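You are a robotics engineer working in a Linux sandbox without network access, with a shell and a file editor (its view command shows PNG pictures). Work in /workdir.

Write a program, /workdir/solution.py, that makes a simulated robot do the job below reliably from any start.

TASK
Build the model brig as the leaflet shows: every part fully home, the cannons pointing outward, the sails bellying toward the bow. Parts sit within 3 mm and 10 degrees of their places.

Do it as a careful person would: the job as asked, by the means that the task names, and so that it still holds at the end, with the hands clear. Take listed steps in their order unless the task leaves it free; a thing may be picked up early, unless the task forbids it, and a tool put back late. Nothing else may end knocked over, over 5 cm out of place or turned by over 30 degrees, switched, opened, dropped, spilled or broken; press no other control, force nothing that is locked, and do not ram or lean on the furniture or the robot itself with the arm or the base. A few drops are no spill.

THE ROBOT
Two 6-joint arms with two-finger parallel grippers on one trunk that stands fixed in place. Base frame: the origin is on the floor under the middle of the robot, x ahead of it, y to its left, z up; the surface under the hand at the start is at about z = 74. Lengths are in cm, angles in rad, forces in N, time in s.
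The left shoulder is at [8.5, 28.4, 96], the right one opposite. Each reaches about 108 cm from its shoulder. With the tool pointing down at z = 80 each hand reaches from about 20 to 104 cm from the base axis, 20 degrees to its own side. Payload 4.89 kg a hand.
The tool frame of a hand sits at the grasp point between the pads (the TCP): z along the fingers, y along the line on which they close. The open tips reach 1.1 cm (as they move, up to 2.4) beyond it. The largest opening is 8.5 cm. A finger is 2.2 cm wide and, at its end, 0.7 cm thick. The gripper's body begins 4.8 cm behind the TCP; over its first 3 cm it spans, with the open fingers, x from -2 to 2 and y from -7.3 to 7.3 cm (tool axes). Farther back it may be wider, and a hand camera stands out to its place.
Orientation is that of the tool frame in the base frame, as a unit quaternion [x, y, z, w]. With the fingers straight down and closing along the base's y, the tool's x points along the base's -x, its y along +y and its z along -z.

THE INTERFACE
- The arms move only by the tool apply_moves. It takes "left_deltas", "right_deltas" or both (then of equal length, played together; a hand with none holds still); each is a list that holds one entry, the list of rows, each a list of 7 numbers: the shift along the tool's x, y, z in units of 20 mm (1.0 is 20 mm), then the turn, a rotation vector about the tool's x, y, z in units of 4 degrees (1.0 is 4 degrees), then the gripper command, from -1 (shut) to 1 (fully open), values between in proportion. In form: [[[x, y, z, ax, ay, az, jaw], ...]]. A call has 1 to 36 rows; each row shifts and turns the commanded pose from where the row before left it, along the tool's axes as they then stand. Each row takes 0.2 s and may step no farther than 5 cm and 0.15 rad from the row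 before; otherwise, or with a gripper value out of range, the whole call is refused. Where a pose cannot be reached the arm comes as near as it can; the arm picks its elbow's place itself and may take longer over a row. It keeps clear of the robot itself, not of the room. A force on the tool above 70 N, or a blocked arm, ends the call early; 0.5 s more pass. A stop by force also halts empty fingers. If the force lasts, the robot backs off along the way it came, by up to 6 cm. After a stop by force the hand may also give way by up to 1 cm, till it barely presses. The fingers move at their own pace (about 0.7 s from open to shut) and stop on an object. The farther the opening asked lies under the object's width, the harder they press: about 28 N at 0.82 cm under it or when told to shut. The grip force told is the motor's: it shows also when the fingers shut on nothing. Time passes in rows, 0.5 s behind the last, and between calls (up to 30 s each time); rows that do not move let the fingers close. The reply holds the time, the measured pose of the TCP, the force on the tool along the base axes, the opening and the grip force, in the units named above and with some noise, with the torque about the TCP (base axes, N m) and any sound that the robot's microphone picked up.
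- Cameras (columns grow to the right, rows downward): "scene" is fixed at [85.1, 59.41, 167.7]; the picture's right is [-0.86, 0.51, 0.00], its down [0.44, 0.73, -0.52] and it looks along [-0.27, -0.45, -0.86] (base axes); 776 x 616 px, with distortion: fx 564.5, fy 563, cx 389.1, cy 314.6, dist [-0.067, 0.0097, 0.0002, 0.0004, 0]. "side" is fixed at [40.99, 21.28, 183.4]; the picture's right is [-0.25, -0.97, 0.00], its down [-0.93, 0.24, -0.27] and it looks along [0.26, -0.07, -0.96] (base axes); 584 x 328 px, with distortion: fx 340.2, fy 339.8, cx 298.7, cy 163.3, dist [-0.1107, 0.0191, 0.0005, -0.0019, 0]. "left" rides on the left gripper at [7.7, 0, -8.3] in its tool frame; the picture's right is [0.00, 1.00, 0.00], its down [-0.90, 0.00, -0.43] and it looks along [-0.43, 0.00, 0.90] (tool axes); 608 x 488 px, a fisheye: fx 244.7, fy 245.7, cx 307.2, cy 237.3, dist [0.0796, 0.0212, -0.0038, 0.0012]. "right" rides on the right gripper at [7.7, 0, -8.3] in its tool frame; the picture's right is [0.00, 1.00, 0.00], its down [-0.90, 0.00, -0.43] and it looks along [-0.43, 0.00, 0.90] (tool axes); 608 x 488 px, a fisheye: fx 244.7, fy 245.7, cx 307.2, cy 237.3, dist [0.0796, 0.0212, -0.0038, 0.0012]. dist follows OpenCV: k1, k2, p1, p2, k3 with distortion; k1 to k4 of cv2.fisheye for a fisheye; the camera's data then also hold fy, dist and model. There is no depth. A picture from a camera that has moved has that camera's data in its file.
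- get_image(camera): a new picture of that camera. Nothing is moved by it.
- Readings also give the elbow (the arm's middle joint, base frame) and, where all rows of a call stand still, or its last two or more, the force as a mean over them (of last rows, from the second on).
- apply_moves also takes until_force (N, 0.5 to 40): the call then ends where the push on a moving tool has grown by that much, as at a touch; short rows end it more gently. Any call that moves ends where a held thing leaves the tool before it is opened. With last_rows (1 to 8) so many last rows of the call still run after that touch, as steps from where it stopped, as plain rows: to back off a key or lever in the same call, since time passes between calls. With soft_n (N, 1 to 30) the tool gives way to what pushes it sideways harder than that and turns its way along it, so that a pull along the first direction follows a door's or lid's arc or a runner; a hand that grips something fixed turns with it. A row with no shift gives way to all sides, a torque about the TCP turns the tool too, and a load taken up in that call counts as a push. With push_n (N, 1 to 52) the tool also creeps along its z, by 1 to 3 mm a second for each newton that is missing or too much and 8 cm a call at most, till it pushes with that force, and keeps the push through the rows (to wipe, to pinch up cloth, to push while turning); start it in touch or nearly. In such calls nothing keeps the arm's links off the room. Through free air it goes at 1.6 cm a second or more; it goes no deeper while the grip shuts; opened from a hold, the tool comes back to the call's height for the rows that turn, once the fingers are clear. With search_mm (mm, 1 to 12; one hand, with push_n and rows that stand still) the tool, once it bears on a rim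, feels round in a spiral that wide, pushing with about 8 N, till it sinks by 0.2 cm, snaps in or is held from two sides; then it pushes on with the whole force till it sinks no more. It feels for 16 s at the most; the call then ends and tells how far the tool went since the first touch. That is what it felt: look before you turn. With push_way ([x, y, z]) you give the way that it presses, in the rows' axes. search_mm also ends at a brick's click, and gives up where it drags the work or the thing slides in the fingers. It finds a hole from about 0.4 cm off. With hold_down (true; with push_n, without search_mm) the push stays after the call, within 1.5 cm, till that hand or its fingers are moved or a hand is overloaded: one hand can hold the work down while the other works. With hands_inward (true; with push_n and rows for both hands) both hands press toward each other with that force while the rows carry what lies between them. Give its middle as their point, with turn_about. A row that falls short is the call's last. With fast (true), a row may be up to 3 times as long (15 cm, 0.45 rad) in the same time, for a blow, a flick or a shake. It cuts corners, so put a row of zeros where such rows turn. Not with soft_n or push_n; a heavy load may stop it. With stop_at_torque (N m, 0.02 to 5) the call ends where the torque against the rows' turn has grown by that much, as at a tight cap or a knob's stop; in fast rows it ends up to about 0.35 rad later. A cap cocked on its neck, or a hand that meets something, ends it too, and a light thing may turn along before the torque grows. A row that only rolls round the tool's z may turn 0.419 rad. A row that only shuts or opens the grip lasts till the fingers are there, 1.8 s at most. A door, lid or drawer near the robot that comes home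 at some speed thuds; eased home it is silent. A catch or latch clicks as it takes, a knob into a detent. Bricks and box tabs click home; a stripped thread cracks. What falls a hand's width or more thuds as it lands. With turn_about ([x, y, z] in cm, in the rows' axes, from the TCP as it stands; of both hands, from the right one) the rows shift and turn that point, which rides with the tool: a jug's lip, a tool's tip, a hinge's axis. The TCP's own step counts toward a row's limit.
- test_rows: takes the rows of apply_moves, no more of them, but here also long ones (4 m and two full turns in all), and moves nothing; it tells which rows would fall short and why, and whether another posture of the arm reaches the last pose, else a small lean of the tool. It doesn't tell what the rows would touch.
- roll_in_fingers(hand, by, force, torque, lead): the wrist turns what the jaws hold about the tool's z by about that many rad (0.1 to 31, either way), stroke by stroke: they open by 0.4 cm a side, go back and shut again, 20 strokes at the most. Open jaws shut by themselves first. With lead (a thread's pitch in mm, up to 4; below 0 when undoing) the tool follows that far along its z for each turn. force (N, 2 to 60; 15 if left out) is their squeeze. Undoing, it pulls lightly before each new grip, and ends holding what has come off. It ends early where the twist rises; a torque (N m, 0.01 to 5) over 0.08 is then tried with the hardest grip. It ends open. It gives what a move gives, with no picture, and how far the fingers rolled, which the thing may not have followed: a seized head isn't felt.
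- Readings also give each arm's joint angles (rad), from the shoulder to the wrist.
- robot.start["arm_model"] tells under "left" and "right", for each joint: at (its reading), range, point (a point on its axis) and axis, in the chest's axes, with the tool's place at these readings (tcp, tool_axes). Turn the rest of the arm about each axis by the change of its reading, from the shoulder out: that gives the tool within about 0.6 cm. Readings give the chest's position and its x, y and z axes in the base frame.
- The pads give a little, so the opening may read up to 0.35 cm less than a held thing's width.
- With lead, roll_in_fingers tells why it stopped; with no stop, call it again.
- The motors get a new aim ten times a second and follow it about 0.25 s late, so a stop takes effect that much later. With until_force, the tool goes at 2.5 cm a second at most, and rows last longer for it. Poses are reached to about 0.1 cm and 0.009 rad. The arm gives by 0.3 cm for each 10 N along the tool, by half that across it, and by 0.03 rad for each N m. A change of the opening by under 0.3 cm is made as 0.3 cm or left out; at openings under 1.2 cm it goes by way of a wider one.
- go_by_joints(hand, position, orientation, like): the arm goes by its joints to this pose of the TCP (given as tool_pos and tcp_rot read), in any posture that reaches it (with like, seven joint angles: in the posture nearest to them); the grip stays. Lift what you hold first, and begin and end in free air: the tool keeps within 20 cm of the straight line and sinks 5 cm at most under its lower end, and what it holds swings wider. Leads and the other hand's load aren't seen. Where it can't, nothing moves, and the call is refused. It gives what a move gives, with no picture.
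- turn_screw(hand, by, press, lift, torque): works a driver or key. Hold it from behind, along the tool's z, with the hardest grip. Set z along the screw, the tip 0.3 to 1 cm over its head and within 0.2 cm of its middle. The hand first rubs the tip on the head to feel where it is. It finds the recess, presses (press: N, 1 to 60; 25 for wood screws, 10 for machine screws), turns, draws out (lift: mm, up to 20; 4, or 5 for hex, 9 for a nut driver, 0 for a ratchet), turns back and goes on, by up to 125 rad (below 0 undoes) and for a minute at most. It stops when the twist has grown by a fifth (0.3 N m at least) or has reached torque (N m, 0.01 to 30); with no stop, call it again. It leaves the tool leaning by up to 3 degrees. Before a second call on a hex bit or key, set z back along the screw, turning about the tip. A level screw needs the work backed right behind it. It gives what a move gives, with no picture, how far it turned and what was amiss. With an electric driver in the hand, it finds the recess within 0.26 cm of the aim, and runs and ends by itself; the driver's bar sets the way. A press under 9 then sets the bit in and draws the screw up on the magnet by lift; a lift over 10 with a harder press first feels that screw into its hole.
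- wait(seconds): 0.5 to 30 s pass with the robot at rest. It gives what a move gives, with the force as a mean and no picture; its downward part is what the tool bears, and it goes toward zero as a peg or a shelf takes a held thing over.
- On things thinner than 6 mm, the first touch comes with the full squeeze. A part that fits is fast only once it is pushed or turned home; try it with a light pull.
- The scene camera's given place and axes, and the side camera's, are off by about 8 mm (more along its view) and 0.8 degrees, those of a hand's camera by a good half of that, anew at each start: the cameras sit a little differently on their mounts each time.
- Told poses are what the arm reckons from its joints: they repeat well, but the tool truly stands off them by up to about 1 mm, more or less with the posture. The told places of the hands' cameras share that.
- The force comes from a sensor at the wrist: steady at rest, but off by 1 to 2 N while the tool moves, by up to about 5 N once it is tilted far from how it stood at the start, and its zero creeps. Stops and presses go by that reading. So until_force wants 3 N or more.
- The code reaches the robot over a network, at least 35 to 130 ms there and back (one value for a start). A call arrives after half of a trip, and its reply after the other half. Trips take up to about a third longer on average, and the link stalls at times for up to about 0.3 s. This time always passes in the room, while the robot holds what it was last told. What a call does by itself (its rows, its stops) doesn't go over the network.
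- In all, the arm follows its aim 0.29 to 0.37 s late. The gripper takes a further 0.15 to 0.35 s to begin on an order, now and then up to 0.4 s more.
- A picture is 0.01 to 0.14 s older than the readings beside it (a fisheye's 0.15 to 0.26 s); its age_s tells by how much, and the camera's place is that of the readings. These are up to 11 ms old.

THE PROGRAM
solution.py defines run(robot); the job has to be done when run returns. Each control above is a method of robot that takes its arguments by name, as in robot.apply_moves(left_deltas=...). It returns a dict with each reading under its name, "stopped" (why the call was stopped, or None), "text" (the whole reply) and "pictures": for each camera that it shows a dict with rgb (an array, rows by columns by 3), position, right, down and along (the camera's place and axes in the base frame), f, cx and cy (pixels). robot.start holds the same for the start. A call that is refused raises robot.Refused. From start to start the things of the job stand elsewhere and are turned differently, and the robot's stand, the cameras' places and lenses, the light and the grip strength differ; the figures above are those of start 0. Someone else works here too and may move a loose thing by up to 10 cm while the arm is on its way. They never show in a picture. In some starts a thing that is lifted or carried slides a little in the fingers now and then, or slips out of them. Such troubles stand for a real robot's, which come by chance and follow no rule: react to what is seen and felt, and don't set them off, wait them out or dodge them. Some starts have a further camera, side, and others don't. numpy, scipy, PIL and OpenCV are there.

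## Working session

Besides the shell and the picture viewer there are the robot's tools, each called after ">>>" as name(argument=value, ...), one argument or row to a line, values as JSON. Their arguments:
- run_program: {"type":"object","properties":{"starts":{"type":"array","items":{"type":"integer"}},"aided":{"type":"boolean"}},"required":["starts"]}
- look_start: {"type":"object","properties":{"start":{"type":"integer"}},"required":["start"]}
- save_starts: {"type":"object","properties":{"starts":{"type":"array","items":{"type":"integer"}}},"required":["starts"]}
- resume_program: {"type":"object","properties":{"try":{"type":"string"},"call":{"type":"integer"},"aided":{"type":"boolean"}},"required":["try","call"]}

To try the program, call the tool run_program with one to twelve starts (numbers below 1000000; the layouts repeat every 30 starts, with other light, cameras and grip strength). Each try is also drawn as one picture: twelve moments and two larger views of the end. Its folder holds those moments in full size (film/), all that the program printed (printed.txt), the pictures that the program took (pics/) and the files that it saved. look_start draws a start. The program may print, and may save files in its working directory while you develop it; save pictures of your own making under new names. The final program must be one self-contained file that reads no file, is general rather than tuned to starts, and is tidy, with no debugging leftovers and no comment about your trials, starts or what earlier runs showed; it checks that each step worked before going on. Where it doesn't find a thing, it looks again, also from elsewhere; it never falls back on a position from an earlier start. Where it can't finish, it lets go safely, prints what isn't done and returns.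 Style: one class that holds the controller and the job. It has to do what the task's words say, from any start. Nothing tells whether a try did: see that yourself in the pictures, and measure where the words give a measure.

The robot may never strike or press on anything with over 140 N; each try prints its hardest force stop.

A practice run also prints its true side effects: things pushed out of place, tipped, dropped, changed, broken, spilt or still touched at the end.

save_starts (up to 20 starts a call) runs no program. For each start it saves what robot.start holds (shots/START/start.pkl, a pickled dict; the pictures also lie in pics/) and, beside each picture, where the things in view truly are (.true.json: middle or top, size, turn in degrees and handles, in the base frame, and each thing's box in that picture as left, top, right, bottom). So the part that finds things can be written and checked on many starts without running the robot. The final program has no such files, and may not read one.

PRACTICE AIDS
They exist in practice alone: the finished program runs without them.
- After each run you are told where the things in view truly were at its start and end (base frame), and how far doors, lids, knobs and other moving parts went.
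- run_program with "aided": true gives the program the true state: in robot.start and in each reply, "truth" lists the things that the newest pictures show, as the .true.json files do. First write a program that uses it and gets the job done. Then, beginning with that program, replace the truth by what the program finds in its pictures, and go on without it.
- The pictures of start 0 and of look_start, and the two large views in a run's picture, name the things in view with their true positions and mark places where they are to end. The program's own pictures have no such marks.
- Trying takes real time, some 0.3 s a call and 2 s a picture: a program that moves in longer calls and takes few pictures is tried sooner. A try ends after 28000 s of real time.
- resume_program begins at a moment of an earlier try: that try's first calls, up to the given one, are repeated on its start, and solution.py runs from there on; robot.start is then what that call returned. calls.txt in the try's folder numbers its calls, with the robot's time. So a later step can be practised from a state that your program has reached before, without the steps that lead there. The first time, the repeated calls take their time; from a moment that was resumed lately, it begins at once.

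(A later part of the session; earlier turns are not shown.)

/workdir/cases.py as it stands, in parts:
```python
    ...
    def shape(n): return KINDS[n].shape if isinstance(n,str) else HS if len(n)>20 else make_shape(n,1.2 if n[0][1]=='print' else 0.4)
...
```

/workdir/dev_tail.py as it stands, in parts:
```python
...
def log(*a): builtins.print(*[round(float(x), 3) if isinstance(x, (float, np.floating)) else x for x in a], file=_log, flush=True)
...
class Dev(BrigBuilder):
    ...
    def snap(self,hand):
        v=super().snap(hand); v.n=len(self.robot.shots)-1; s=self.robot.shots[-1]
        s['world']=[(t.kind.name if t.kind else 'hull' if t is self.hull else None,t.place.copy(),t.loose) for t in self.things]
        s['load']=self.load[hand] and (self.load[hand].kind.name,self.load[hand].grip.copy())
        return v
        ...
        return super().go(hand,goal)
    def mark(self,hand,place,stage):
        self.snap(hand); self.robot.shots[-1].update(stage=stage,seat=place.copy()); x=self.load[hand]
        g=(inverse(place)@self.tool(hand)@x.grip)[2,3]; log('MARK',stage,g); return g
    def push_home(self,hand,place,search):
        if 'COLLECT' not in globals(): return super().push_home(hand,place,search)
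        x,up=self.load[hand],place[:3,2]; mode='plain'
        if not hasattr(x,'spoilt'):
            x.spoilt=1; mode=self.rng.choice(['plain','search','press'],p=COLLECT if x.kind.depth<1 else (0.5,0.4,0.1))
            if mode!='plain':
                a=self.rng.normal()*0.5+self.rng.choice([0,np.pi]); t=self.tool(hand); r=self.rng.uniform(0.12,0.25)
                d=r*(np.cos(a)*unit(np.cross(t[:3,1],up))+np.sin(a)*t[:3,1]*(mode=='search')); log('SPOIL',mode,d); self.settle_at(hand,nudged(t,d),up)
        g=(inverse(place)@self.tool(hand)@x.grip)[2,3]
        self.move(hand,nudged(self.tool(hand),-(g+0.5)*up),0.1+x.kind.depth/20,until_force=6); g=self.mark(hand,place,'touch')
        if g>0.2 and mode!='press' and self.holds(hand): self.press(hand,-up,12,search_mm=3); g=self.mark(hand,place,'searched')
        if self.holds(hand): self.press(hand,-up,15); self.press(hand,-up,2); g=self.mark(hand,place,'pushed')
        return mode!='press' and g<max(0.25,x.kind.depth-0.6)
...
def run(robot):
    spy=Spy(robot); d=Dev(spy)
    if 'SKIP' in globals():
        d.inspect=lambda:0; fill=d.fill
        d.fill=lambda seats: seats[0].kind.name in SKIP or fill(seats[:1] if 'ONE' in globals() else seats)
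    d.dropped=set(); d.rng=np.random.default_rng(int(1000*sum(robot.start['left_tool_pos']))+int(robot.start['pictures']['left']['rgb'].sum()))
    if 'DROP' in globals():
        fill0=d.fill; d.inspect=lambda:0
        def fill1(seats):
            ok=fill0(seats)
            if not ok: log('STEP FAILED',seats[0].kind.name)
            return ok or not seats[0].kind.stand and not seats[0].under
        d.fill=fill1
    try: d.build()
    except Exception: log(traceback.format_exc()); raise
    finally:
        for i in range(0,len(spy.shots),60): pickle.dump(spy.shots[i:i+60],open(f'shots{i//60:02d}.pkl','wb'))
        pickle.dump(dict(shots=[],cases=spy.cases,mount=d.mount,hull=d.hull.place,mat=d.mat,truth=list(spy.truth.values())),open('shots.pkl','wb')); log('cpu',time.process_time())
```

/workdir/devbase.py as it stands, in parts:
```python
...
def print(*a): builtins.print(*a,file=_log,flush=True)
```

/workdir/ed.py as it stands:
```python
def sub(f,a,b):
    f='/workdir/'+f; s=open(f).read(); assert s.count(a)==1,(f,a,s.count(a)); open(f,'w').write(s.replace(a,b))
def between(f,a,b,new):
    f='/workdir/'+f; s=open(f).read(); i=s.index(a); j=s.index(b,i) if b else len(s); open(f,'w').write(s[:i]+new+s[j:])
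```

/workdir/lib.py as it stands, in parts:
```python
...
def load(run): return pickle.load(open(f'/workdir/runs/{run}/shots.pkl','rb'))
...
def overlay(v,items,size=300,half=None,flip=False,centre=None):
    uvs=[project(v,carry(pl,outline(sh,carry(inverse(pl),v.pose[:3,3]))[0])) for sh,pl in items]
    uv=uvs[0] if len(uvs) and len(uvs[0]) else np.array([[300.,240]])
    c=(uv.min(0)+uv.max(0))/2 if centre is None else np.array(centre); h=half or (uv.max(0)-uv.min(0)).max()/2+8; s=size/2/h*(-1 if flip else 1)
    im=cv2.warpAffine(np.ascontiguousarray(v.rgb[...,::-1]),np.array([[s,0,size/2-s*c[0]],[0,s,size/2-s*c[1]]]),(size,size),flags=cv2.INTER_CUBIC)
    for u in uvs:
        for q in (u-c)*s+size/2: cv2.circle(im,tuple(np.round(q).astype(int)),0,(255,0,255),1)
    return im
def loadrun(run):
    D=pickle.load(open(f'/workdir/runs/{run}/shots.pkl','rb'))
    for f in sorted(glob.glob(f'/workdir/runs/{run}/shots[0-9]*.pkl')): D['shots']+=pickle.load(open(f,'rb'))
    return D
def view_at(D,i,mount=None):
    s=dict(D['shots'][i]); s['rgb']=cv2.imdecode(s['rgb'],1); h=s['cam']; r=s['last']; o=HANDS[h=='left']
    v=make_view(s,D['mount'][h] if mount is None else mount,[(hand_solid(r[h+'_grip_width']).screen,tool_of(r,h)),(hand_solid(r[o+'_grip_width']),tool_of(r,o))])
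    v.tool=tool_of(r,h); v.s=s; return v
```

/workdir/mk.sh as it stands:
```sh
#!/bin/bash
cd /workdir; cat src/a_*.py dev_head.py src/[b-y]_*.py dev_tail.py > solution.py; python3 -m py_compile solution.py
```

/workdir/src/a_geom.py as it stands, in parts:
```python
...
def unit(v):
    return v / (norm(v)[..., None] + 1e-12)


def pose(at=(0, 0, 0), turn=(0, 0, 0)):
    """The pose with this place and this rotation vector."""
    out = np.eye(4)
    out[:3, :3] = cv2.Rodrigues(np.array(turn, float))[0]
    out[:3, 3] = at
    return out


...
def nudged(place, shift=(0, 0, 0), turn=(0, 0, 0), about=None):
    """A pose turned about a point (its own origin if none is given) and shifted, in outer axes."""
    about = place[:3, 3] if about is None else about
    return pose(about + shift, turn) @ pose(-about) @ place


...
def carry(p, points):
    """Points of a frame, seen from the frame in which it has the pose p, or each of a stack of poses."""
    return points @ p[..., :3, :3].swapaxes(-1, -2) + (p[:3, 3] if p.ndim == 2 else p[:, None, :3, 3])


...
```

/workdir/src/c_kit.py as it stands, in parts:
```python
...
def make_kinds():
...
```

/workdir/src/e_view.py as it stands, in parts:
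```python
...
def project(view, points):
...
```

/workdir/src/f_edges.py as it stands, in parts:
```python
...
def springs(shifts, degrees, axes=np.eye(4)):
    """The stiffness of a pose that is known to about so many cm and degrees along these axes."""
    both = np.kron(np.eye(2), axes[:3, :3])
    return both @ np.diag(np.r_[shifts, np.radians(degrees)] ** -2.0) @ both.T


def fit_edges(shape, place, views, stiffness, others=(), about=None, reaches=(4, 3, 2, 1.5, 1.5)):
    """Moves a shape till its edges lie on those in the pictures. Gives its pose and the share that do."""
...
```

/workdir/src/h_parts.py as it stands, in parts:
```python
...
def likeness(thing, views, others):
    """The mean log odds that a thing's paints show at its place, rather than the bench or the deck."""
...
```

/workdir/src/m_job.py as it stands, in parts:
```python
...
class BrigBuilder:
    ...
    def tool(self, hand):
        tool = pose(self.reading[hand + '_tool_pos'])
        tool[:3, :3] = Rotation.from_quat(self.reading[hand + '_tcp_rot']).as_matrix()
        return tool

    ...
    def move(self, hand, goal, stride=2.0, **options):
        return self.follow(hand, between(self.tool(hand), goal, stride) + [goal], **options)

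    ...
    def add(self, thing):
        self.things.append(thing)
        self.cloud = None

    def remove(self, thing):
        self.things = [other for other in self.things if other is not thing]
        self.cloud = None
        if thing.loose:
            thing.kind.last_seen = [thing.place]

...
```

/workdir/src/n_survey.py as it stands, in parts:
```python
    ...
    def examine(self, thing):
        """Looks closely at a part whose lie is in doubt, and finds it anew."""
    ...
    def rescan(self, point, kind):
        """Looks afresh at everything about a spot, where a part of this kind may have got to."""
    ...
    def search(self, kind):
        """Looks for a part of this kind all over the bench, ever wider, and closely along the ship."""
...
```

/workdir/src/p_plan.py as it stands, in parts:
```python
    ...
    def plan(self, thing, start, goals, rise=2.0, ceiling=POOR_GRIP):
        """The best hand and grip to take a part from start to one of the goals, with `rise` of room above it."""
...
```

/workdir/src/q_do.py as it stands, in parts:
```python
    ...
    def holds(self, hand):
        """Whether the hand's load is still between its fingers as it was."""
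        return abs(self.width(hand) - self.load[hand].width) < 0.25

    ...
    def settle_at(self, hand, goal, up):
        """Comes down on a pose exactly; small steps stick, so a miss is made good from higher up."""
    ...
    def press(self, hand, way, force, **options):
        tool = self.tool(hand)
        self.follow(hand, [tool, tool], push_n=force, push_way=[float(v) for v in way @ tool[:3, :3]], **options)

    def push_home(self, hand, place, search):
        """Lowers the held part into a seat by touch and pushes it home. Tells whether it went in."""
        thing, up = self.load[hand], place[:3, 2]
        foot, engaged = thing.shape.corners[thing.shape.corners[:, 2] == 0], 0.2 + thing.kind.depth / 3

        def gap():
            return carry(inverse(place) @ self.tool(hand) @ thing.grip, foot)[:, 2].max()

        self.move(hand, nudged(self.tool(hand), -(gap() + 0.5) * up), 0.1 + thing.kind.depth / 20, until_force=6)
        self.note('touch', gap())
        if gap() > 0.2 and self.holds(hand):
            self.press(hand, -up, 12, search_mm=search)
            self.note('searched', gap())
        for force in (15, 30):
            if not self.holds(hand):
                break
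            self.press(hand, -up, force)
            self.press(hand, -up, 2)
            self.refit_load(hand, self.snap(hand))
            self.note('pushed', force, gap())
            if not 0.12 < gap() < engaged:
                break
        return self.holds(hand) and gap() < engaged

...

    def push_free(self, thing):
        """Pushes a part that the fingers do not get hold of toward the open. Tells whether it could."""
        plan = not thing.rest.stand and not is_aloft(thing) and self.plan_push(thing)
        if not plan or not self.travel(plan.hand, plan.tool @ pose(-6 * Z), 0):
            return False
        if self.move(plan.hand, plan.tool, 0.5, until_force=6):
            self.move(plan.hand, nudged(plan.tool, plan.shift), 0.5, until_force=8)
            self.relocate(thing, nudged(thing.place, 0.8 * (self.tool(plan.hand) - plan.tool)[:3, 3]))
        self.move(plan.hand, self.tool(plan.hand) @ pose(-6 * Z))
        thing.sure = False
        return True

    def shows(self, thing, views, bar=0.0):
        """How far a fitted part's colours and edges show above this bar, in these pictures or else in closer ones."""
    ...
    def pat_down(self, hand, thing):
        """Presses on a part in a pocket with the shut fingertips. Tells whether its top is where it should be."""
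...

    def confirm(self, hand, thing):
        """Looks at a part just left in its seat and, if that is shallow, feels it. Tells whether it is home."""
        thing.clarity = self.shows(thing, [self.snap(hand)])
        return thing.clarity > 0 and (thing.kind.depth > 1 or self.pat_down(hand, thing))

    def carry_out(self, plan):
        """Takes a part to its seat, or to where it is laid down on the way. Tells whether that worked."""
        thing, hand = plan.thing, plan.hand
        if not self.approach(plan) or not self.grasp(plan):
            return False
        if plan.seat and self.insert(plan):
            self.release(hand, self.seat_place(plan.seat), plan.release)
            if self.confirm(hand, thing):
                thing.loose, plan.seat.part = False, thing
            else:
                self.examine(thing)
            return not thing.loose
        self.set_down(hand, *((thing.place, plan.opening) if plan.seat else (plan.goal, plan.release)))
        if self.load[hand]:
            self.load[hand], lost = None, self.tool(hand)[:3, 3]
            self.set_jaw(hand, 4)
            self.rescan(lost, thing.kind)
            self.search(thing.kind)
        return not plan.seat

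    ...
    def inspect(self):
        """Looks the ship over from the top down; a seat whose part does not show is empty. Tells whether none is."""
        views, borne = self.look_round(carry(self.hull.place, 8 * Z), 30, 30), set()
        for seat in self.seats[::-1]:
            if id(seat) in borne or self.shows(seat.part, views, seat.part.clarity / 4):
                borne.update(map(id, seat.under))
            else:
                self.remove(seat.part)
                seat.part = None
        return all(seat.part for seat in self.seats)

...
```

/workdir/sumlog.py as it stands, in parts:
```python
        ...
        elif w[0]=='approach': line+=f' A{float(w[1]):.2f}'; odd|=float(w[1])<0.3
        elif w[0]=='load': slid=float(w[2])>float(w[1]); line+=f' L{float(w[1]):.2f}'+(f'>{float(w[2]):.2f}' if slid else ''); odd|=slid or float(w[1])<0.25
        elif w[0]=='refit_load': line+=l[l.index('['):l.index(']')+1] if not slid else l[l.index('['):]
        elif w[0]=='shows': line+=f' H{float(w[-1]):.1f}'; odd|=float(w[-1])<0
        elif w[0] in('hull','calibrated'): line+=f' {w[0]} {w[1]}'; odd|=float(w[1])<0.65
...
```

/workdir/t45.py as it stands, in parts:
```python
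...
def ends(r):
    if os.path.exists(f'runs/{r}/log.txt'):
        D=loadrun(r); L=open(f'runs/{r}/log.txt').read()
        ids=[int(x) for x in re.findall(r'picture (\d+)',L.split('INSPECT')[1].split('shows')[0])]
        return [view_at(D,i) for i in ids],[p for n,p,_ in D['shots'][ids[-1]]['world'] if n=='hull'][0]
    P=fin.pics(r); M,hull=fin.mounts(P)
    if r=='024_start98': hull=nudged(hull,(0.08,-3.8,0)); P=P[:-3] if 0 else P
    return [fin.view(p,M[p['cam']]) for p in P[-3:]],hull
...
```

```bash
cd /workdir && python3 - <<'E'
from ed import *
f='src/q_do.py'
between(f,'    def confirm','    def carry_out','')
sub(f,'''            if self.confirm(hand, thing):
                thing.loose, plan.seat.part = False, thing
            else:
                self.examine(thing)
''','''            thing.clarity = self.shows(thing, [self.snap(hand)])
            if not thing.clarity:
                self.remove(thing)
                self.rescan(thing.place[:3, 3], thing.kind)
            elif thing.kind.depth > 1 or self.pat_down(hand, thing):
                thing.loose, plan.seat.part = False, thing
''')
sub(f,'return self.holds(hand) and gap() < engaged','return self.holds(hand) and -1 < gap() < engaged')
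between('dev_tail.py','    def mark(','    def push_free','''    def push_home(self,hand,place,search):
        x,up=self.load[hand],place[:3,2]; mode='plain'
        if 'SPOIL' in globals() and x.kind.name not in self.spoilt:
            self.spoilt.add(x.kind.name); mode=self.rng.choice(['plain','search','leave'],p=SPOIL if x.kind.depth<1 else (0.5,0.5,0))
            if mode!='plain':
                a=self.rng.normal()*0.5+self.rng.choice([0,np.pi]); t=self.tool(hand); r=self.rng.uniform(0.12,0.25)+0.15*(mode=='leave')
                d=r*(np.cos(a)*unit(np.cross(t[:3,1],up))+np.sin(a)*t[:3,1]*(mode=='search' or self.rng.random()<0.4)); log('SPOIL',mode,d); self.settle_at(hand,nudged(t,d),up)
        if mode!='leave': return super().push_home(hand,place,search)
        self.move(hand,nudged(self.tool(hand),-1.4*up),0.12,until_force=6); self.press(hand,-up,10); self.press(hand,-up,2); return True
''')
sub('dev_tail.py','d.dropped=set();','d.dropped=set(); d.spoilt=set();')
sub('sumlog.py',"""slid=float(w[2])>float(w[1]); line+=f' L{float(w[1]):.2f}'+(f'>{float(w[2]):.2f}' if slid else ''); odd|=slid or float(w[1])<0.25""","""m=re.search(r'(\\[.*?\\]) ([-\\d.]+)',l); slid=m[1]!='[0 0 0]'; line+=f' L{m[2]}'+(m[1] if slid else ''); odd|=slid or float(m[2])<0.25""")
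sub('sumlog.py',"""line+=l[l.index('['):l.index(']')+1] if not slid else l[l.index('['):]""","""line+='' if not slid else l[l.index('['):]
        elif w[0]=='proud': line+=f' P{float(w[-1]):.2f}'; odd|=abs(float(w[-1]))>0.15""")
sub('sumlog.py',"""line+=f' H{float(w[-1]):.1f}'; odd|=float(w[-1])<0""","""line+=f' H{float(w[-2]):.1f}'; odd|=float(w[-2])<float(w[-1])""")
E
cat > t51.py <<'E'
from t45 import *
for r in sys.argv[1:]:
    V,hull=ends(r); W=[(s.kind.shape,hull@s.offset) for s in SEATS]; out=[]
    for i,s in enumerate(SEATS[:7]):
        oth=[(hs,hull)]+W[:i]+W[i+1:]; seat=W[i][1]
        sh=fit_edges(s.kind.shape,seat,V,springs([0.08]*3,(1,1,2)),oth)[1]; out.append('%.2f(%.2f)'%(likeness(Record(shape=s.kind.shape,place=seat),V,oth+[W[i]])+5*(sh-0.25),sh))
    print(r,*out)
E
python3 t51.py 024_start98 024_start92
printf "SPOIL=(0.1,0.4,0.5)\nSKIP=('mast','wide sail','topmast','narrow sail','pennant')\n" > dev_head.py; ./mk.sh
```

```text
024_start98 1.05(0.34) 1.51(0.47) 3.92(0.63) 4.26(0.69) 3.15(0.75) 5.72(0.68) 2.33(0.56)
024_start92 2.52(0.43) 3.65(0.54) 2.79(0.54) 2.99(0.58) 2.00(0.53) 5.56(0.60) 1.97(0.42)
```

```bash
cd /workdir && sed -i 's/seat.part.clarity \/ 4/seat.part.clarity \/ 3/' src/q_do.py && ./mk.sh && cp -r src old/src11
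```

```text
(no output)
```

>>> run_program(
  starts=[92,98,75,78,1001,1002],
  aided=true,
)

```text
start 92: the program ran to its end; ended at 400 s after 202 calls; force stops 0; side effects: none; picture: runs/026_start92/film.png
truly, at the start (base frame, cm): ship cannon middle [64.2, 36.5, 76.1], turned -153.0 degrees; ship cannon middle [49.1, 19.0, 76.1], turned 118.0 degrees; ship cannon middle [55.6, 6.4, 76.1], turned 118.0 degrees; ship cannon middle [58.2, 0.6, 76.1], turned -144.0 degrees; deck house middle [50.4, -25.1, 76.7], turned -126.0 degrees; ship boat middle [57.1, -10.8, 76.0], turned 87.0 degrees; ship helm middle [53.7, -17.0, 76.8], turned 130.0 degrees; thick mast middle [76.0, -37.0, 80.9], turned -90.0 degrees; wide sail middle [73.0, 31.2, 78.9], turned -90.0 degrees; topmast middle [81.4, -44.9, 79.5], turned 157.0 degrees; narrow sail middle [57.0, 31.2, 79.1], turned -90.0 degrees; pennant middle [53.2, -44.8, 76.8], turned -177.0 degrees; thick mast middle [76.0, -44.0, 80.9], turned -90.0 degrees; wide sail middle [73.0, 23.7, 78.9], turned -90.0 degrees; topmast middle [80.0, -31.0, 79.5], turned 75.0 degrees; narrow sail middle [57.0, 23.7, 79.1], turned -90.0 degrees
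truly, at the end (base frame, cm): ship cannon middle [66.3, -9.0, 82.9], turned -90.0 degrees; ship cannon middle [73.6, -0.5, 82.9], turned 91.0 degrees; ship cannon middle [73.6, -8.9, 82.9], turned 91.0 degrees; ship cannon middle [66.2, -0.6, 82.9], turned -89.0 degrees; deck house middle [69.9, 8.3, 83.5], turned -90.0 degrees; ship boat middle [69.9, -5.1, 83.1], turned 90.0 degrees; ship helm middle [69.9, 13.4, 83.6], turned 90.0 degrees; thick mast middle [76.0, -37.0, 80.9], turned -90.0 degrees; wide sail middle [73.0, 31.2, 78.9], turned -90.0 degrees; topmast middle [81.4, -44.9, 79.5], turned 157.0 degrees; narrow sail middle [57.0, 31.2, 79.1], turned -90.0 degrees; pennant middle [53.2, -44.8, 76.8], turned -177.0 degrees; thick mast middle [76.0, -44.0, 80.9], turned -90.0 degrees; wide sail middle [73.0, 23.7, 78.9], turned -90.0 degrees; topmast middle [80.0, -31.0, 79.5], turned 75.0 degrees; narrow sail middle [57.0, 23.7, 79.1], turned -90.0 degrees
Not fitted: mast, mast, wide sail, wide sail, topmast, topmast, narrow sail, narrow sail, pennant, pennant

start 98: the program ran to its end; ended at 543 s after 274 calls; force stops 0; side effects: none; picture: runs/026_start98/film.png
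truly, at the start (base frame, cm): ship cannon middle [50.3, 31.8, 76.1], turned -113.0 degrees; ship cannon middle [49.9, 21.2, 76.1], turned -71.0 degrees; ship cannon middle [59.9, 20.6, 76.1], turned -57.0 degrees; ship cannon middle [55.7, 14.4, 76.1], turned -81.0 degrees; deck house middle [54.6, -1.9, 76.7], turned 42.0 degrees; ship boat middle [56.4, 10.2, 76.0], turned -166.0 degrees; ship helm middle [52.2, -13.5, 76.8], turned -118.0 degrees; thick mast middle [76.0, -22.0, 80.9], turned -90.0 degrees; wide sail middle [73.0, 46.2, 78.9], turned -90.0 degrees; topmast middle [58.9, -30.9, 79.5], turned 110.0 degrees; narrow sail middle [57.0, 46.2, 79.1], turned -90.0 degrees; pennant middle [62.9, -20.5, 76.8], turned 127.0 degrees; thick mast middle [76.0, -29.0, 80.9], turned -90.0 degrees; wide sail middle [73.0, 38.7, 78.9], turned -90.0 degrees; topmast middle [52.6, -24.2, 79.5], turned -153.0 degrees; narrow sail middle [57.0, 38.7, 79.1], turned -90.0 degrees
truly, at the end (base frame, cm): ship cannon middle [66.3, 6.0, 82.9], turned -89.0 degrees; ship cannon middle [66.3, 14.5, 82.9], turned -90.0 degrees; ship cannon middle [73.7, 6.0, 82.9], turned 91.0 degrees; ship cannon middle [73.7, 14.5, 82.9], turned 90.0 degrees; deck house middle [70.0, 23.3, 83.5], turned 90.0 degrees; ship boat middle [70.0, 10.0, 83.1], turned 89.0 degrees; ship helm middle [71.5, 28.4, 83.3], turned -89.0 degrees; thick mast middle [76.0, -22.0, 80.9], turned -90.0 degrees; wide sail middle [73.0, 46.2, 78.9], turned -90.0 degrees; topmast middle [58.9, -30.9, 79.5], turned 110.0 degrees; narrow sail middle [57.0, 46.2, 79.1], turned -90.0 degrees; pennant middle [62.9, -20.5, 76.8], turned 127.0 degrees; thick mast middle [76.0, -29.0, 80.9], turned -90.0 degrees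; wide sail middle [73.0, 38.7, 78.9], turned -90.0 degrees; topmast middle [52.6, -24.2, 79.5], turned -153.0 degrees; narrow sail middle [57.0, 38.7, 79.1], turned -90.0 degrees
Not fitted: helm, mast, mast, wide sail, wide sail, topmast, topmast, narrow sail, narrow sail, pennant, pennant

start 75: the program ran to its end; ended at 567 s after 277 calls; force stops 0; side effects: none; picture: runs/026_start75/film.png
truly, at the start (base frame, cm): ship cannon middle [60.4, 0.5, 76.1], turned 90.0 degrees; ship cannon middle [69.9, 46.0, 74.8], turned -114.0 degrees; ship cannon middle [66.4, 6.3, 76.1], turned 44.0 degrees; ship cannon middle [60.7, 4.4, 76.1], turned -81.0 degrees; deck house middle [57.3, -18.6, 76.7], turned -142.0 degrees; ship boat middle [61.4, -5.2, 76.0], turned -128.0 degrees; ship helm middle [55.0, -5.0, 76.8], turned -106.0 degrees; thick mast middle [81.0, -32.0, 80.9], turned -90.0 degrees; wide sail middle [78.0, 36.2, 78.9], turned -90.0 degrees; topmast middle [64.5, -28.2, 79.5], turned -144.0 degrees; narrow sail middle [62.0, 36.2, 79.1], turned -90.0 degrees; pennant middle [75.3, -43.7, 76.8], turned -4.0 degrees; thick mast middle [81.0, -39.0, 80.9], turned -90.0 degrees; wide sail middle [78.0, 28.7, 78.9], turned -90.0 degrees; topmast middle [68.2, -34.7, 79.5], turned -114.0 degrees; narrow sail middle [62.0, 28.7, 79.1], turned -90.0 degrees
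truly, at the end (base frame, cm): ship cannon middle [78.7, 4.4, 82.9], turned 90.0 degrees; ship cannon middle [71.3, -4.0, 82.9], turned -90.0 degrees; ship cannon middle [78.7, -4.1, 82.9], turned 90.0 degrees; ship cannon middle [71.5, 4.5, 83.3], turned -90.0 degrees; deck house middle [75.1, 13.2, 83.5], turned 90.0 degrees; ship boat middle [75.1, 0.3, 82.8], turned -90.0 degrees; ship helm middle [75.1, 18.4, 83.6], turned -90.0 degrees; thick mast middle [81.0, -32.0, 80.9], turned -90.0 degrees; wide sail middle [78.0, 36.2, 78.9], turned -90.0 degrees; topmast middle [64.5, -28.2, 79.5], turned -144.0 degrees; narrow sail middle [62.0, 36.2, 79.1], turned -90.0 degrees; pennant middle [75.3, -43.7, 76.8], turned -4.0 degrees; thick mast middle [81.0, -39.0, 80.9], turned -90.0 degrees; wide sail middle [78.0, 28.7, 78.9], turned -90.0 degrees; topmast middle [68.2, -34.7, 79.5], turned -114.0 degrees; narrow sail middle [62.0, 28.7, 79.1], turned -90.0 degrees
Not fitted: mast, mast, wide sail, wide sail, topmast, topmast, narrow sail, narrow sail, pennant, pennant

start 78: the program ran to its end; ended at 485 s after 246 calls; force stops 0; side effects: none; picture: runs/026_start78/film.png
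truly, at the start (base frame, cm): ship cannon middle [48.9, 8.5, 76.1], turned -23.0 degrees; ship cannon middle [59.0, 14.1, 76.1], turned -45.0 degrees; ship cannon middle [61.2, 7.1, 76.1], turned 90.0 degrees; ship cannon middle [55.7, 4.4, 76.1], turned -81.0 degrees; deck house middle [49.8, -6.4, 76.7], turned 78.0 degrees; ship boat middle [57.6, -1.5, 76.0], turned -87.0 degrees; ship helm middle [61.1, -11.1, 76.8], turned 137.0 degrees; thick mast middle [76.0, -32.0, 80.9], turned -90.0 degrees; wide sail middle [73.0, 36.2, 78.9], turned -90.0 degrees; topmast middle [69.1, -29.8, 79.5], turned -37.0 degrees; narrow sail middle [57.0, 36.2, 79.1], turned -90.0 degrees; pennant middle [58.5, -42.3, 76.8], turned -36.0 degrees; thick mast middle [76.0, -39.0, 80.9], turned -90.0 degrees; wide sail middle [73.0, 28.7, 78.9], turned -90.0 degrees; topmast middle [69.4, -38.1, 79.5], turned 115.0 degrees; narrow sail middle [57.0, 28.7, 79.1], turned -90.0 degrees
truly, at the end (base frame, cm): ship cannon middle [66.3, -4.0, 83.4], turned -89.0 degrees; ship cannon middle [73.7, 4.5, 82.9], turned 90.0 degrees; ship cannon middle [73.7, -4.0, 82.9], turned 90.0 degrees; ship cannon middle [66.3, 4.5, 82.9], turned -90.0 degrees; deck house middle [70.1, 13.3, 83.5], turned 90.0 degrees; ship boat middle [70.0, 0.4, 83.1], turned -90.0 degrees; ship helm middle [70.1, 18.4, 83.6], turned 90.0 degrees; thick mast middle [76.0, -32.0, 80.9], turned -90.0 degrees; wide sail middle [73.0, 36.2, 78.9], turned -90.0 degrees; topmast middle [69.1, -29.8, 79.5], turned -37.0 degrees; narrow sail middle [57.0, 36.2, 79.1], turned -90.0 degrees; pennant middle [58.6, -42.3, 76.8], turned -37.0 degrees; thick mast middle [76.0, -39.0, 80.9], turned -90.0 degrees; wide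 sail middle [73.0, 28.7, 78.9], turned -90.0 degrees; topmast middle [69.4, -38.1, 79.5], turned 115.0 degrees; narrow sail middle [57.0, 28.7, 79.1], turned -90.0 degrees
Not fitted: mast, mast, wide sail, wide sail, topmast, topmast, narrow sail, narrow sail, pennant, pennant

start 1001: the program ran to its end; ended at 460 s after 230 calls; force stops 0; side effects: none; picture: runs/026_start1001/film.png
truly, at the start (base frame, cm): ship cannon middle [45.6, 7.6, 76.1], turned -112.0 degrees; ship cannon middle [55.2, 30.3, 76.1], turned -135.0 degrees; ship cannon middle [53.5, 19.6, 76.1], turned -121.0 degrees; ship cannon middle [55.5, 12.3, 76.1], turned -97.0 degrees; deck house middle [46.7, 0.4, 76.7], turned -33.0 degrees; ship boat middle [53.7, 7.2, 76.0], turned 15.0 degrees; ship helm middle [45.4, -7.4, 76.8], turned 64.0 degrees; thick mast middle [71.0, -22.0, 80.9], turned -90.0 degrees; wide sail middle [68.0, 46.2, 78.9], turned -90.0 degrees; topmast middle [63.5, -31.1, 79.5], turned -56.0 degrees; narrow sail middle [52.0, 46.2, 79.1], turned -90.0 degrees; pennant middle [46.1, -20.1, 76.8], turned 23.0 degrees; thick mast middle [71.0, -29.0, 80.9], turned -90.0 degrees; wide sail middle [68.0, 38.7, 78.9], turned -90.0 degrees; topmast middle [54.6, -16.2, 79.5], turned -141.0 degrees; narrow sail middle [52.0, 38.7, 79.1], turned -90.0 degrees
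truly, at the end (base frame, cm): ship cannon middle [61.5, 6.0, 83.3], turned -89.0 degrees; ship cannon middle [68.7, 14.5, 82.9], turned 90.0 degrees; ship cannon middle [61.3, 14.5, 82.9], turned -90.0 degrees; ship cannon middle [68.7, 6.0, 82.9], turned 91.0 degrees; deck house middle [65.0, 23.3, 83.5], turned 90.0 degrees; ship boat middle [65.0, 10.3, 82.8], turned -90.0 degrees; ship helm middle [65.0, 28.4, 83.6], turned 90.0 degrees; thick mast middle [71.0, -22.0, 80.9], turned -90.0 degrees; wide sail middle [68.0, 46.2, 78.9], turned -90.0 degrees; topmast middle [63.5, -31.1, 79.5], turned -56.0 degrees; narrow sail middle [52.0, 46.2, 79.1], turned -90.0 degrees; pennant middle [46.1, -20.1, 76.8], turned 23.0 degrees; thick mast middle [71.0, -29.0, 80.9], turned -90.0 degrees; wide sail middle [68.0, 38.7, 78.9], turned -90.0 degrees; topmast middle [54.6, -16.2, 79.5], turned -141.0 degrees; narrow sail middle [52.0, 38.7, 79.1], turned -90.0 degrees
Not fitted: mast, mast, wide sail, wide sail, topmast, topmast, narrow sail, narrow sail, pennant, pennant

start 1002: the program ran to its end; ended at 698 s after 342 calls; force stops 0; side effects: none; picture: runs/026_start1002/film.png
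truly, at the start (base frame, cm): ship cannon middle [83.9, 35.4, 75.4], turned 49.0 degrees; ship cannon middle [56.5, -9.8, 76.1], turned -14.0 degrees; ship cannon middle [59.3, 12.5, 76.1], turned 90.0 degrees; ship cannon middle [58.0, 4.7, 76.1], turned -87.0 degrees; deck house middle [50.3, 12.0, 76.7], turned 80.0 degrees; ship boat middle [57.1, -0.4, 76.0], turned 165.0 degrees; ship helm middle [48.8, 4.0, 76.8], turned 113.0 degrees; thick mast middle [76.0, -27.0, 80.9], turned -90.0 degrees; wide sail middle [73.0, 41.2, 78.9], turned -90.0 degrees; topmast middle [63.4, -23.6, 79.5], turned 173.0 degrees; narrow sail middle [57.0, 41.2, 79.1], turned -90.0 degrees; pennant middle [49.9, -22.4, 76.8], turned -146.0 degrees; thick mast middle [76.0, -34.0, 80.9], turned -90.0 degrees; wide sail middle [73.0, 33.7, 78.9], turned -90.0 degrees; topmast middle [68.0, -29.5, 79.5], turned -10.0 degrees; narrow sail middle [57.0, 33.7, 79.1], turned -90.0 degrees
truly, at the end (base frame, cm): ship cannon middle [72.0, 1.1, 82.9], turned -89.0 degrees; ship cannon middle [66.1, 9.6, 82.9], turned -89.0 degrees; ship cannon middle [73.5, 9.6, 82.9], turned 91.0 degrees; ship cannon middle [66.2, 1.1, 82.9], turned -89.0 degrees; deck house middle [69.6, 18.4, 83.5], turned -89.0 degrees; ship boat middle [69.8, 5.4, 82.8], turned 91.0 degrees; ship helm middle [69.5, 23.5, 83.6], turned 91.0 degrees; thick mast middle [76.0, -27.0, 80.9], turned -90.0 degrees; wide sail middle [73.0, 41.2, 78.9], turned -90.0 degrees; topmast middle [63.4, -23.6, 79.5], turned 173.0 degrees; narrow sail middle [57.0, 41.2, 79.1], turned -90.0 degrees; pennant middle [49.9, -22.4, 76.8], turned -146.0 degrees; thick mast middle [76.0, -34.0, 80.9], turned -90.0 degrees; wide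 sail middle [73.0, 33.7, 78.9], turned -90.0 degrees; topmast middle [68.0, -29.5, 79.5], turned -10.0 degrees; narrow sail middle [57.0, 33.7, 79.1], turned -90.0 degrees
Not fitted: mast, mast, wide sail, wide sail, topmast, topmast, narrow sail, narrow sail, pennant, pennant
```

```bash
cd /workdir; python3 sumlog.py -v 026_start92 026_start98 026_start75 026_start78 026_start1001 026_start1002 | cut -c1-420
```

```text
## 026_start92
 hull 0.893 calibrated 0.912 calibrated 0.919 SWEEP EXAMINE stray 27/0.51 25/0.50 F:cannon [48.4 18.64 74.81] up 1.00 sc 25 sh 0.50 UNSURE EXAMINE stray 26/0.45 22/0.44 F:cannon [64.25 35.7 74.8] up 0.99 sc 22 sh 0.44 UNSURE
t106 cannon S r c0.6 w1.6: A0.63 L0.56 R343/0.94 SPOIL search [-0.16 -0.05 -0.] t0.57 s-0.02 L0.49 p15:-0.01 H4.0
t149 cannon S l c0.7 w1.6: A0.63 L0.57 R244/0.91 t0.01 L0.47 p15:0.00 H3.9
t184 cannon S l c0.7 w1.6: A0.55 L0.58 R288/0.93 t0.03 L0.47 p15:0.04 H4.3
t215 cannon S l c0.8 w1.6: A0.53 L0.54 R161/0.88 t-0.08 L0.49 p15:-0.10 H4.0
t246 boat S r c0.1 w2.2: A0.81 L0.63 R94/0.87 SPOIL leave [0. -0.31 -0.] H2.1 EXAMINE F:deck house [50.41 -25.05 74.78] up 1.00 sc 99 sh 0.70 UNSURE
t294 deck house S r c0.4 w4.2: A0.66 L0.70 R44/0.89 SPOIL search [-0.09 0.11 0.] t-0.07 L0.73 p15:-0.07 H5.7 P-0.07
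t341 helm S l c0.4 w1.8: A0.54 L0.58 R37/0.81 SPOIL search [0.17 -0.04 0.] t0.45 s-0.01 L0.63 p15:-0.01 H2.6 P0.17
end t 400 cpu 50.137
## 026_start98
 hull 0.85 calibrated 0.908 calibrated 0.88 SWEEP EXAMINE stray 23/0.59 21/0.47 F:cannon [50.74 21.53 74.89] up 1.00 sc 21 sh 0.47 UNSURE EXAMINE F:cannon [51.04 31.53 74.86] up 1.00 sc 21 sh 0.55 UNSURE EXAMINE F:cannon [60.63 21.01 74.86] up 1.00 sc 20 sh 0.53 sure
t118 cannon S l c0.6 w1.6: A0.49 L0.45 R230/0.82 SPOIL leave [0.29 0.16 0.] H2.6
t158 cannon S l c0.6 w1.6: A0.47 L0.41 R191/0.83 t0.58 s0.07 L0.37 p15:0.07 H4.5
t193 cannon S l c0.7 w1.6: A0.53 L0.51 R277/0.88 t0.01 L0.35 p15:0.02 H3.8
t232 cannon S l c1.3 w1.6: A0.45 L0.44 R233/0.84 t0.53 s0.07 L0.31 p15:0.07 H4.0
t273 boat S l c0.1 w2.2: A0.70 L0.54 R137/0.80 SPOIL leave [-0.03 -0.35 -0.] H2.3
t307 deck house S l c0.4 w4.2: A0.48 STOP[163]stopped in row 8 (left hand): the held thing left the tool; the commanded pose i SOUND heard thud SET_DOWN RESCAN stray 95/0.50 98/0.49 F:deck house [54.7 -1.78 74.77] up 1.00 sc 98 sh 0.49 sure FAILED deck house
t338 deck house S l c0.4 w4.2: A0.56 L0.64 R71/0.76 SPOIL search [-0.15 -0.11 -0.] t0.56 s-0.04 L0.62 p15:-0.03 H5.1 P-0.01
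t392 helm S l c0.4 w1.8: A0.46 L0.48 R115/0.55 SPOIL leave [-0.28 0. -0.] H-0.0 H0.2 P-0.64 FAILED helm EXAMINE stray None None RESCAN stray None None SWEEP F:helm [47.34 -24.86 75.89] up -0.16 sc 4 sh 0.28 UNSURE EXAMINE stray None None RESCAN stray None None
end t 542 cpu 82.402
## 026_start75
 hull 0.87 calibrated 0.912 calibrated 0.903 SWEEP EXAMINE F:cannon [69.21 44.86 74.81] up 0.00 sc 24 sh 0.61 UNSURE
t97 cannon S l c0.7 w1.6: A0.55 L0.59 R268/0.84 SPOIL leave [-0.36 0. -0.] H3.2
t129 cannon S l c0.7 w1.6: A0.55 L0.57 R320/0.88 t0.02 L0.46 p15:0.04 H2.5
t160 cannon S l c1.2 w1.6: A0.60 L0.52 R275/0.81 t0.02 L0.51 p15:0.01 H2.5
t192 cannon R l c4.8 w4.1: A0.43 SET_DOWN L0.41 EXAMINE stray 24/0.50 21/0.48 F:cannon [57.52 4.95 74.83] up 1.00 sc 21 sh 0.48 sure
t235 cannon S r c0.7 w1.6: A0.64 L0.57 R182/0.84 t0.01 L0.57 p15:0.02 H4.4
t275 boat S r c0.2 w2.2: A0.75 L0.55 R113/0.84 SPOIL search [0.07 -0.23 -0.] t0.50 s0.12 L0.44[0 0 3][0.27 -0. -0.05] turn [-0.05 10.69 -0.13] p15:0.49 L0.57 R118/0.79 t0.40 s0.10 L0.39[0 -1 2][0.36 0.04 -0.35] turn [-0.21 8.57 -0.09] p15:0.53 L0.58 R91/0.79 t0.04 L0.52 p15:0.02 H1.5
t372 deck house S l c0.5 w4.2: A0.49 L0.64 R76/0.85 t0.69 s0.16 L0.58 p15:0.13 L0.53 p30:-0.19 H5.1 P0.02
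t439 helm S l c0.4 w1.8: A0.47 L0.56 R102/0.69 SPOIL leave [0.3 0. 0.] H0.2 P-0.62 FAILED helm EXAMINE stray None None RESCAN stray 3/0.50 None F:helm [75.34 18.36 82.46] up 0.39 sc 3 sh 0.50 UNSURE EXAMINE stray 3/0.55 None F:helm [75.35 18.34 82.5] up 0.38 sc 3 sh 0.55 UNSURE
t516 helm S l c2.2 w1.8: A0.56 L0.47 R37/0.76 t0.07 L0.47 p15:0.06 H2.7 P0.25
end t 567 cpu 94.752
## 026_start78
 hull 0.88 calibrated 0.92 calibrated 0.911 SWEEP EXAMINE stray 24/0.47 23/0.43 F:cannon [49.18 9.19 74.82] up 1.00 sc 23 sh 0.43 UNSURE EXAMINE stray 23/0.48 21/0.46 F:cannon [56.49 4.49 74.82] up 1.00 sc 21 sh 0.46 sure EXAMINE stray 26/0.49 24/0.48 F:cannon [60.39 7.11 74.81] up 1.00 sc 24 sh 0.48 sure
t124 cannon S r c0.6 w1.6: A0.40 L0.43 R259/0.89 SPOIL leave [-0.39 0.07 -0.] H3.7
t160 cannon S l c0.6 w1.6: A0.43 L0.40 R222/0.87 t-0.04 L0.33 p15:-0.20 H4.4
t194 cannon S l c0.7 w1.6: A0.41 STOP[106]stopped in row 5 (left hand): the held thing left the tool; the commanded pose i SET_DOWN RESCAN stray None 20/0.35 F:cannon [60.35 7.13 74.81] up 1.00 sc 20 sh 0.35 UNSURE FAILED cannon EXAMINE stray 26/0.41 23/0.39 F:cannon [60.35 7.12 74.82] up 1.00 sc 23 sh 0.39 sure
t237 cannon S r c0.7 w1.6: A0.47 L0.50 R281/0.89 t0.80 s0.13 L0.48 p15:0.12 L0.38 p30:-0.16 H4.1
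t282 cannon S l c0.7 w1.6: A0.51 L0.47 R234/0.90 t-0.03 L0.27 p15:-0.13 H4.3
t319 boat S l c0.1 w2.2: A0.70 L0.63 R118/0.89 SPOIL leave [0.08 0.26 -0.] H0.9 EXAMINE F:deck house [49.74 -6.4 74.78] up 1.00 sc 99 sh 0.59 UNSURE
t363 deck house S l c0.4 w4.2: A0.58 L0.69 R74/0.88 SPOIL search [0.03 -0.14 -0.] t0.54 s0.06 L0.46[0 -1 -2][-0.3 -0.02 -0.46] turn [0.13 -7.6 0.1] p15:0.58 L0.66 R75/0.83 t0.46 s-0.14 L0.53 p15:-0.15 H5.4 P-0.05
t436 helm S l c0.4 w1.8: A0.42 L0.45 R100/0.57 SPOIL search [0.23 0. 0.] t0.54 s-0.03 L0.52 p15:-0.10 H2.2 P0.15
end t 485 cpu 78.297
## 026_start1001
 hull 0.885 calibrated 0.92 calibrated 0.916 SWEEP EXAMINE stray 25/0.37 23/0.37 F:cannon [46.34 7.28 74.81] up 1.00 sc 23 sh 0.37 UNSURE
t93 cannon S l c0.6 w1.6: A0.49 L0.44 R256/0.91 SPOIL leave [-0.29 -0. -0.] H3.7
t138 cannon S l c0.6 w1.6: A0.52 L0.49 R232/0.88 t0.02 L0.44 p15:0.03 H4.5
t170 cannon S l c0.7 w1.6: A0.52 L0.57 R284/0.91 t-0.02 L0.41 p15:-0.01 H4.3
t204 cannon S l c0.7 w1.6: A0.48 L0.36 R191/0.88 t0.48 s-0.04 L0.39 p15:-0.03 H4.3
t239 boat S l c0.1 w2.2: A0.74 L0.61 R109/0.90 SPOIL leave [0.18 -0.27 0.] H-0.1 H-0.3 RESCAN stray 9/0.67 None F:boat [65.17 10.03 82.18] up 1.00 sc 9 sh 0.67 UNSURE FAILED boat EXAMINE stray 10/0.68 None F:boat [65.23 10.05 82.22] up 1.00 sc 10 sh 0.68 UNSURE
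t311 boat S l c0.1 w2.2: A0.75 L0.64 R103/0.90 t0.02 L0.71 p15:0.03 H3.6 EXAMINE F:deck house [46.73 0.42 74.77] up 1.00 sc 109 sh 0.62 UNSURE
t356 deck house S l c0.3 w4.2: A0.56 L0.61 R63/0.81 t-0.01 L0.63 p15:-0.04 H5.4 P-0.04 EXAMINE stray 16/0.47 17/0.46 F:helm [45.44 -7.38 74.83] up 1.00 sc 17 sh 0.46 sure
t411 helm S l c0.3 w1.8: A0.50 L0.49 R146/0.58 SPOIL search [-0.12 -0.03 0.] t0.49 s-0.01 L0.49 p15:-0.01 H2.3 P0.18
end t 460 cpu 74.593
## 026_start1002
 hull 0.9 calibrated 0.903 calibrated 0.922 SWEEP EXAMINE F:cannon [83.07 36.07 74.34] up 0.95 sc 21 sh 0.53 UNSURE
t91 cannon S l c0.6 w1.6: A0.53 L0.57 R354/0.95 SPOIL leave [0.18 0. -0.] H4.6
t129 cannon S l c0.6 w1.6: A0.53 L0.43 R245/0.91 t0.01 L0.37 p15:0.01 H4.7
t157 cannon S l c0.7 w1.6: A0.54 L0.45 R191/0.89 t-0.01 L0.40 p15:-0.01 H4.7
t191 cannon S l c1.1 w1.6: A0.52 L0.24 R233/0.89 t0.05 L0.18 p15:0.05 H3.1
t227 boat S l c0.1 w2.2: A0.80 L0.68 R142/0.89 t0.04 L0.73 p15:0.05 H4.1 EXAMINE F:deck house [50.28 11.99 74.77] up 1.00 sc 104 sh 0.71 UNSURE
t268 deck house S l c0.4 w4.2: A0.69 L0.75 R73/0.91 SPOIL leave [0.11 0.28 0.] H4.9 P0.37 FAILED deck house EXAMINE stray 65/0.69 None F:deck house [69.93 18.73 81.91] up 0.99 sc 65 sh 0.69 UNSURE
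t318 deck house S l c0.5 w4.2: A0.73 L0.71 R64/0.91 t0.36 s-0.09 L0.68 p15:-0.07 H3.1 P-0.04 EXAMINE F:helm [48.81 3.99 74.83] up 1.00 sc 17 sh 0.51 UNSURE
t395 helm S l c0.4 w1.8: A0.65 L0.59 R165/0.36 SPOIL leave [0.33 0. 0.] H-0.1 H-0.0 RESCAN stray None None FAILED helm SWEEP RESCAN stray 3/0.54 None F:helm [69.82 23.59 82.46] up 0.38 sc 3 sh 0.54 UNSURE EXAMINE stray 3/0.57 None F:helm [69.8 23.58 82.47] up 0.38 sc 3 sh 0.57 UNSURE
t519 helm S l c2.3 w1.8: A0.55 FAILED helm EXAMINE stray None None RESCAN stray 4/0.52 None F:helm [69.8 23.56 82.47] up 0.37 sc 4 sh 0.52 UNSURE EXAMINE stray None None RESCAN stray 3/0.53 None F:helm [69.78 23.56 82.46] up 0.38 sc 3 sh 0.53 UNSURE
t602 helm R l c0.8 w1.8: A0.59 SET_DOWN L0.53 EXAMINE F:helm [54. -1.82 75.75] up 0.14 sc 23 sh 0.64 UNSURE
t650 helm S l c2.0 w1.8: A0.62 L0.59 R135/0.69 t0.01 L0.59 p15:0.02 H2.7 P0.17
end t 698 cpu 122.739
```

```bash
cd /workdir && grep -n -A32 '===== cannon' runs/026_start1002/log.txt | tail -36 | cut -c1-200; grep -n 'found cannon' runs/026_start1002/log.txt
```

```text
153-  [102] picture 34 left
154-shows cannon 0.438 4.67 0.0
155-  [103] t=191 l 1  [66.9   9.55 90.82] F [-0.3, -0.3, -0.6] w 0.0 
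156:===== cannon SEAT [83.07 36.07 74.34] [ 7.5 17.6 44.3] left cost 1.144 w 1.6 3.2 2.5 tool [0.   0.   3.15] [ 127.3 -127.3    0. ] cpu 24.995
157-  [104] t=196 l 21  [86.   36.04 82.9 ] F [1.0, 0.4, 0.4] w 3.21 
158-  [105] picture 35 left
159-approach 0.523 [-0.17 -0.    0.08] [-0.1  0.3  0.3]
160-  [106] t=200 l 13 {'until_force': 8} [83.92 35.93 77.5 ] F [0.9, 0.2, 1.1] w 3.21 
161-  [107] t=201 l 1  [83.92 35.92 77.51] F [0.8, 0.1, 1.2] w 1.59 
162-  [108] t=203 l 5  [83.95 35.91 79.44] F [0.5, -0.1, -0.3] w 1.59 
163-  [109] t=209 l 28  [73.07  0.94 86.95] F [0.2, 0.2, 0.5] w 1.59 
164-  [110] picture 36 left
165-load [0 0 0] 0.24 [1 4 0] 0.23 [1 3 0] 0.21
166-refit_load 0 shift [-0.01 -0.01 -0.  ] turn [-0.01  0.04 -0.14]
167-rims 233 0.885 [0.03 0.01 0.   0.   0.   0.  ]
168-  [111] t=212 l 4  [72.99  1.02 85.72] F [-0.1, -0.4, 0.4] w 1.59 
169-  [112] t=214 l 6  [72.84  0.98 85.77] F [0.6, 0.2, 0.5] w 1.59 
170-  [113] t=216 l 6  [72.96  1.04 85.73] F [0.4, 0.0, 0.4] w 1.59 
171-  [114] t=219 l 13 {'until_force': 6} [72.91  1.02 84.87] F [0.6, 0.0, 1.3] w 1.59 stopped in row 12 (left hand): the force on the tool changed by as much as was asked; the commanded pose now lies
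172-touch 0.053
173-  [115] t=220 l 2 {'push_n': 15} [72.92  1.02 84.86] F [-2.1, 1.6, 14.3] w 1.59 
174-  [116] t=221 l 2 {'push_n': 2} [72.93  1.01 84.87] F [0.2, 0.5, 2.9] w 1.59 
175-  [117] picture 37 left
176-load [0 0 0] 0.18 [0 3 0] 0.16 [0 4 0] 0.15
177-refit_load 0 shift [0.02 0.02 0.  ] turn [ 0.04 -0.14 -0.14]
178-pushed 15 0.053
179-  [118] t=224 l 1  [72.96  1.01 84.75] F [-0.2, -0.3, 0.8] w 2.49 
180-  [119] t=226 l 5  [72.96  1.01 90.79] F [0.0, 0.0, -0.5] w 2.49 
181-  [120] picture 38 left
182-shows cannon 0.344 3.126 0.0
183-  [121] t=227 l 1  [72.95  1.01 90.79] F [0.2, 0.0, -0.4] w 0.0 
184-===== boat SEAT [57.08 -0.4  74.82] [  0.    0.  164.8] left cost 0.119 w 2.2 3.8 3.1 tool [0.   0.   3.73] [180.   0.   0.] cpu 28.556
185-  [122] t=230 l 11  [57.13 -0.3  84.48] F [0.2, 0.3, 0.4] w 3.81 
186-  [123] picture 39 left
187-approach 0.799 [0.02 0.05 0.01] [-0.  0.  0.]
188-  [124] t=234 l 13 {'until_force': 8} [57.02 -0.47 78.55] F [0.3, 0.1, 0.8] w 3.81 
63:   found cannon [56.67 -9.   74.8 ] [  0.    0.  165.4] up 1.00 sc 22 sh 0.57 sure
64:   found cannon [58.8   4.71 74.82] [ 0.  -0.  93.8] up 1.00 sc 20 sh 0.54 sure
65:   found cannon [58.49 12.51 74.8 ] [ -0.  -0. -90.] up 1.00 sc 18 sh 0.55 sure
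66:   found cannon [83.42 35.91 74.  ] [  -0.    -0.  -130.2] up 1.00 sc 17 sh 0.36 UNSURE
76:   found cannon [83.07 36.07 74.34] [ 7.5 17.6 44.3] up 0.95 sc 21 sh 0.53 UNSURE
```

```bash
cd /workdir && sed -n 66,78p runs/026_start1002/log.txt | cut -c1-150; cat > t52.py <<'E'
from devlib import *
D=loadrun('026_start1002'); k=make_kinds()['cannon']
a=pose((83.42,35.91,74),np.radians((0,0,-130.2))); b=pose((83.07,36.07,74.34),np.radians((7.5,17.6,44.3)))
print([x for x in D['truth'] if x['centre'][0]>82])
ims=[]
for items in ([],[(k.shape,a)],[(k.shape,b)]):
    row=[]
    for i in (22,23,24,35):
        v=view_at(D,i); row.append(overlay(v,items,260,half=42,centre=project(v,carry(b,k.shape.middle))))
    ims.append(np.hstack(row))
cv2.imwrite('o.png',np.vstack(ims))
E
python3 t52.py
```

```text
   found cannon [83.42 35.91 74.  ] [  -0.    -0.  -130.2] up 1.00 sc 17 sh 0.36 UNSURE
   found helm [48.79  4.01 74.83] [  0.   -0.  113.8] up 1.00 sc 12 sh 0.54 UNSURE
   found pennant [ 50.91 -21.74  74.75] [  -0.    -0.  -146.4] up 1.00 sc 11 sh 0.47 UNSURE
   found pennant [ 51.06 -31.89  74.77] [ -0.  -0. -97.] up 1.00 sc 10 sh 0.47 sure
EXAMINE
  [48] t=89 r 13  [79.96 31.92 90.96] F [2.2, 1.2, -0.7] w 8.52 
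  [49] picture 22 right
  [50] t=91 r 3  [80.39 31.59 91.25] F [2.7, 1.4, -0.7] w 8.52 
  [51] picture 23 right
DISCOVER 2 views, case 1 views, missing ['cannon'] cpu 14.874
   found cannon [83.07 36.07 74.34] [ 7.5 17.6 44.3] up 0.95 sc 21 sh 0.53 UNSURE
===== cannon SEAT [58.49 12.51 74.8 ] [ -0.  -0. -90.] left cost 0.638 w 1.6 3.2 2.5 tool [0.   0.   3.15] [ 127.3 -127.3    0. ] cpu 15.757
  [52] t=98 r 26  [ 37.74 -61.87 106.02] F [0.2, 0.3, -0.7] w 8.52 
[{'name': 'ship cannon', 'centre': [83.9, 35.4, 75.4], 'size': [1.6, 4.2, 2.5], 'yaw': 49.0, 'tilt': 21, 'foot_top_z': [73.5, 77.3]}]
```

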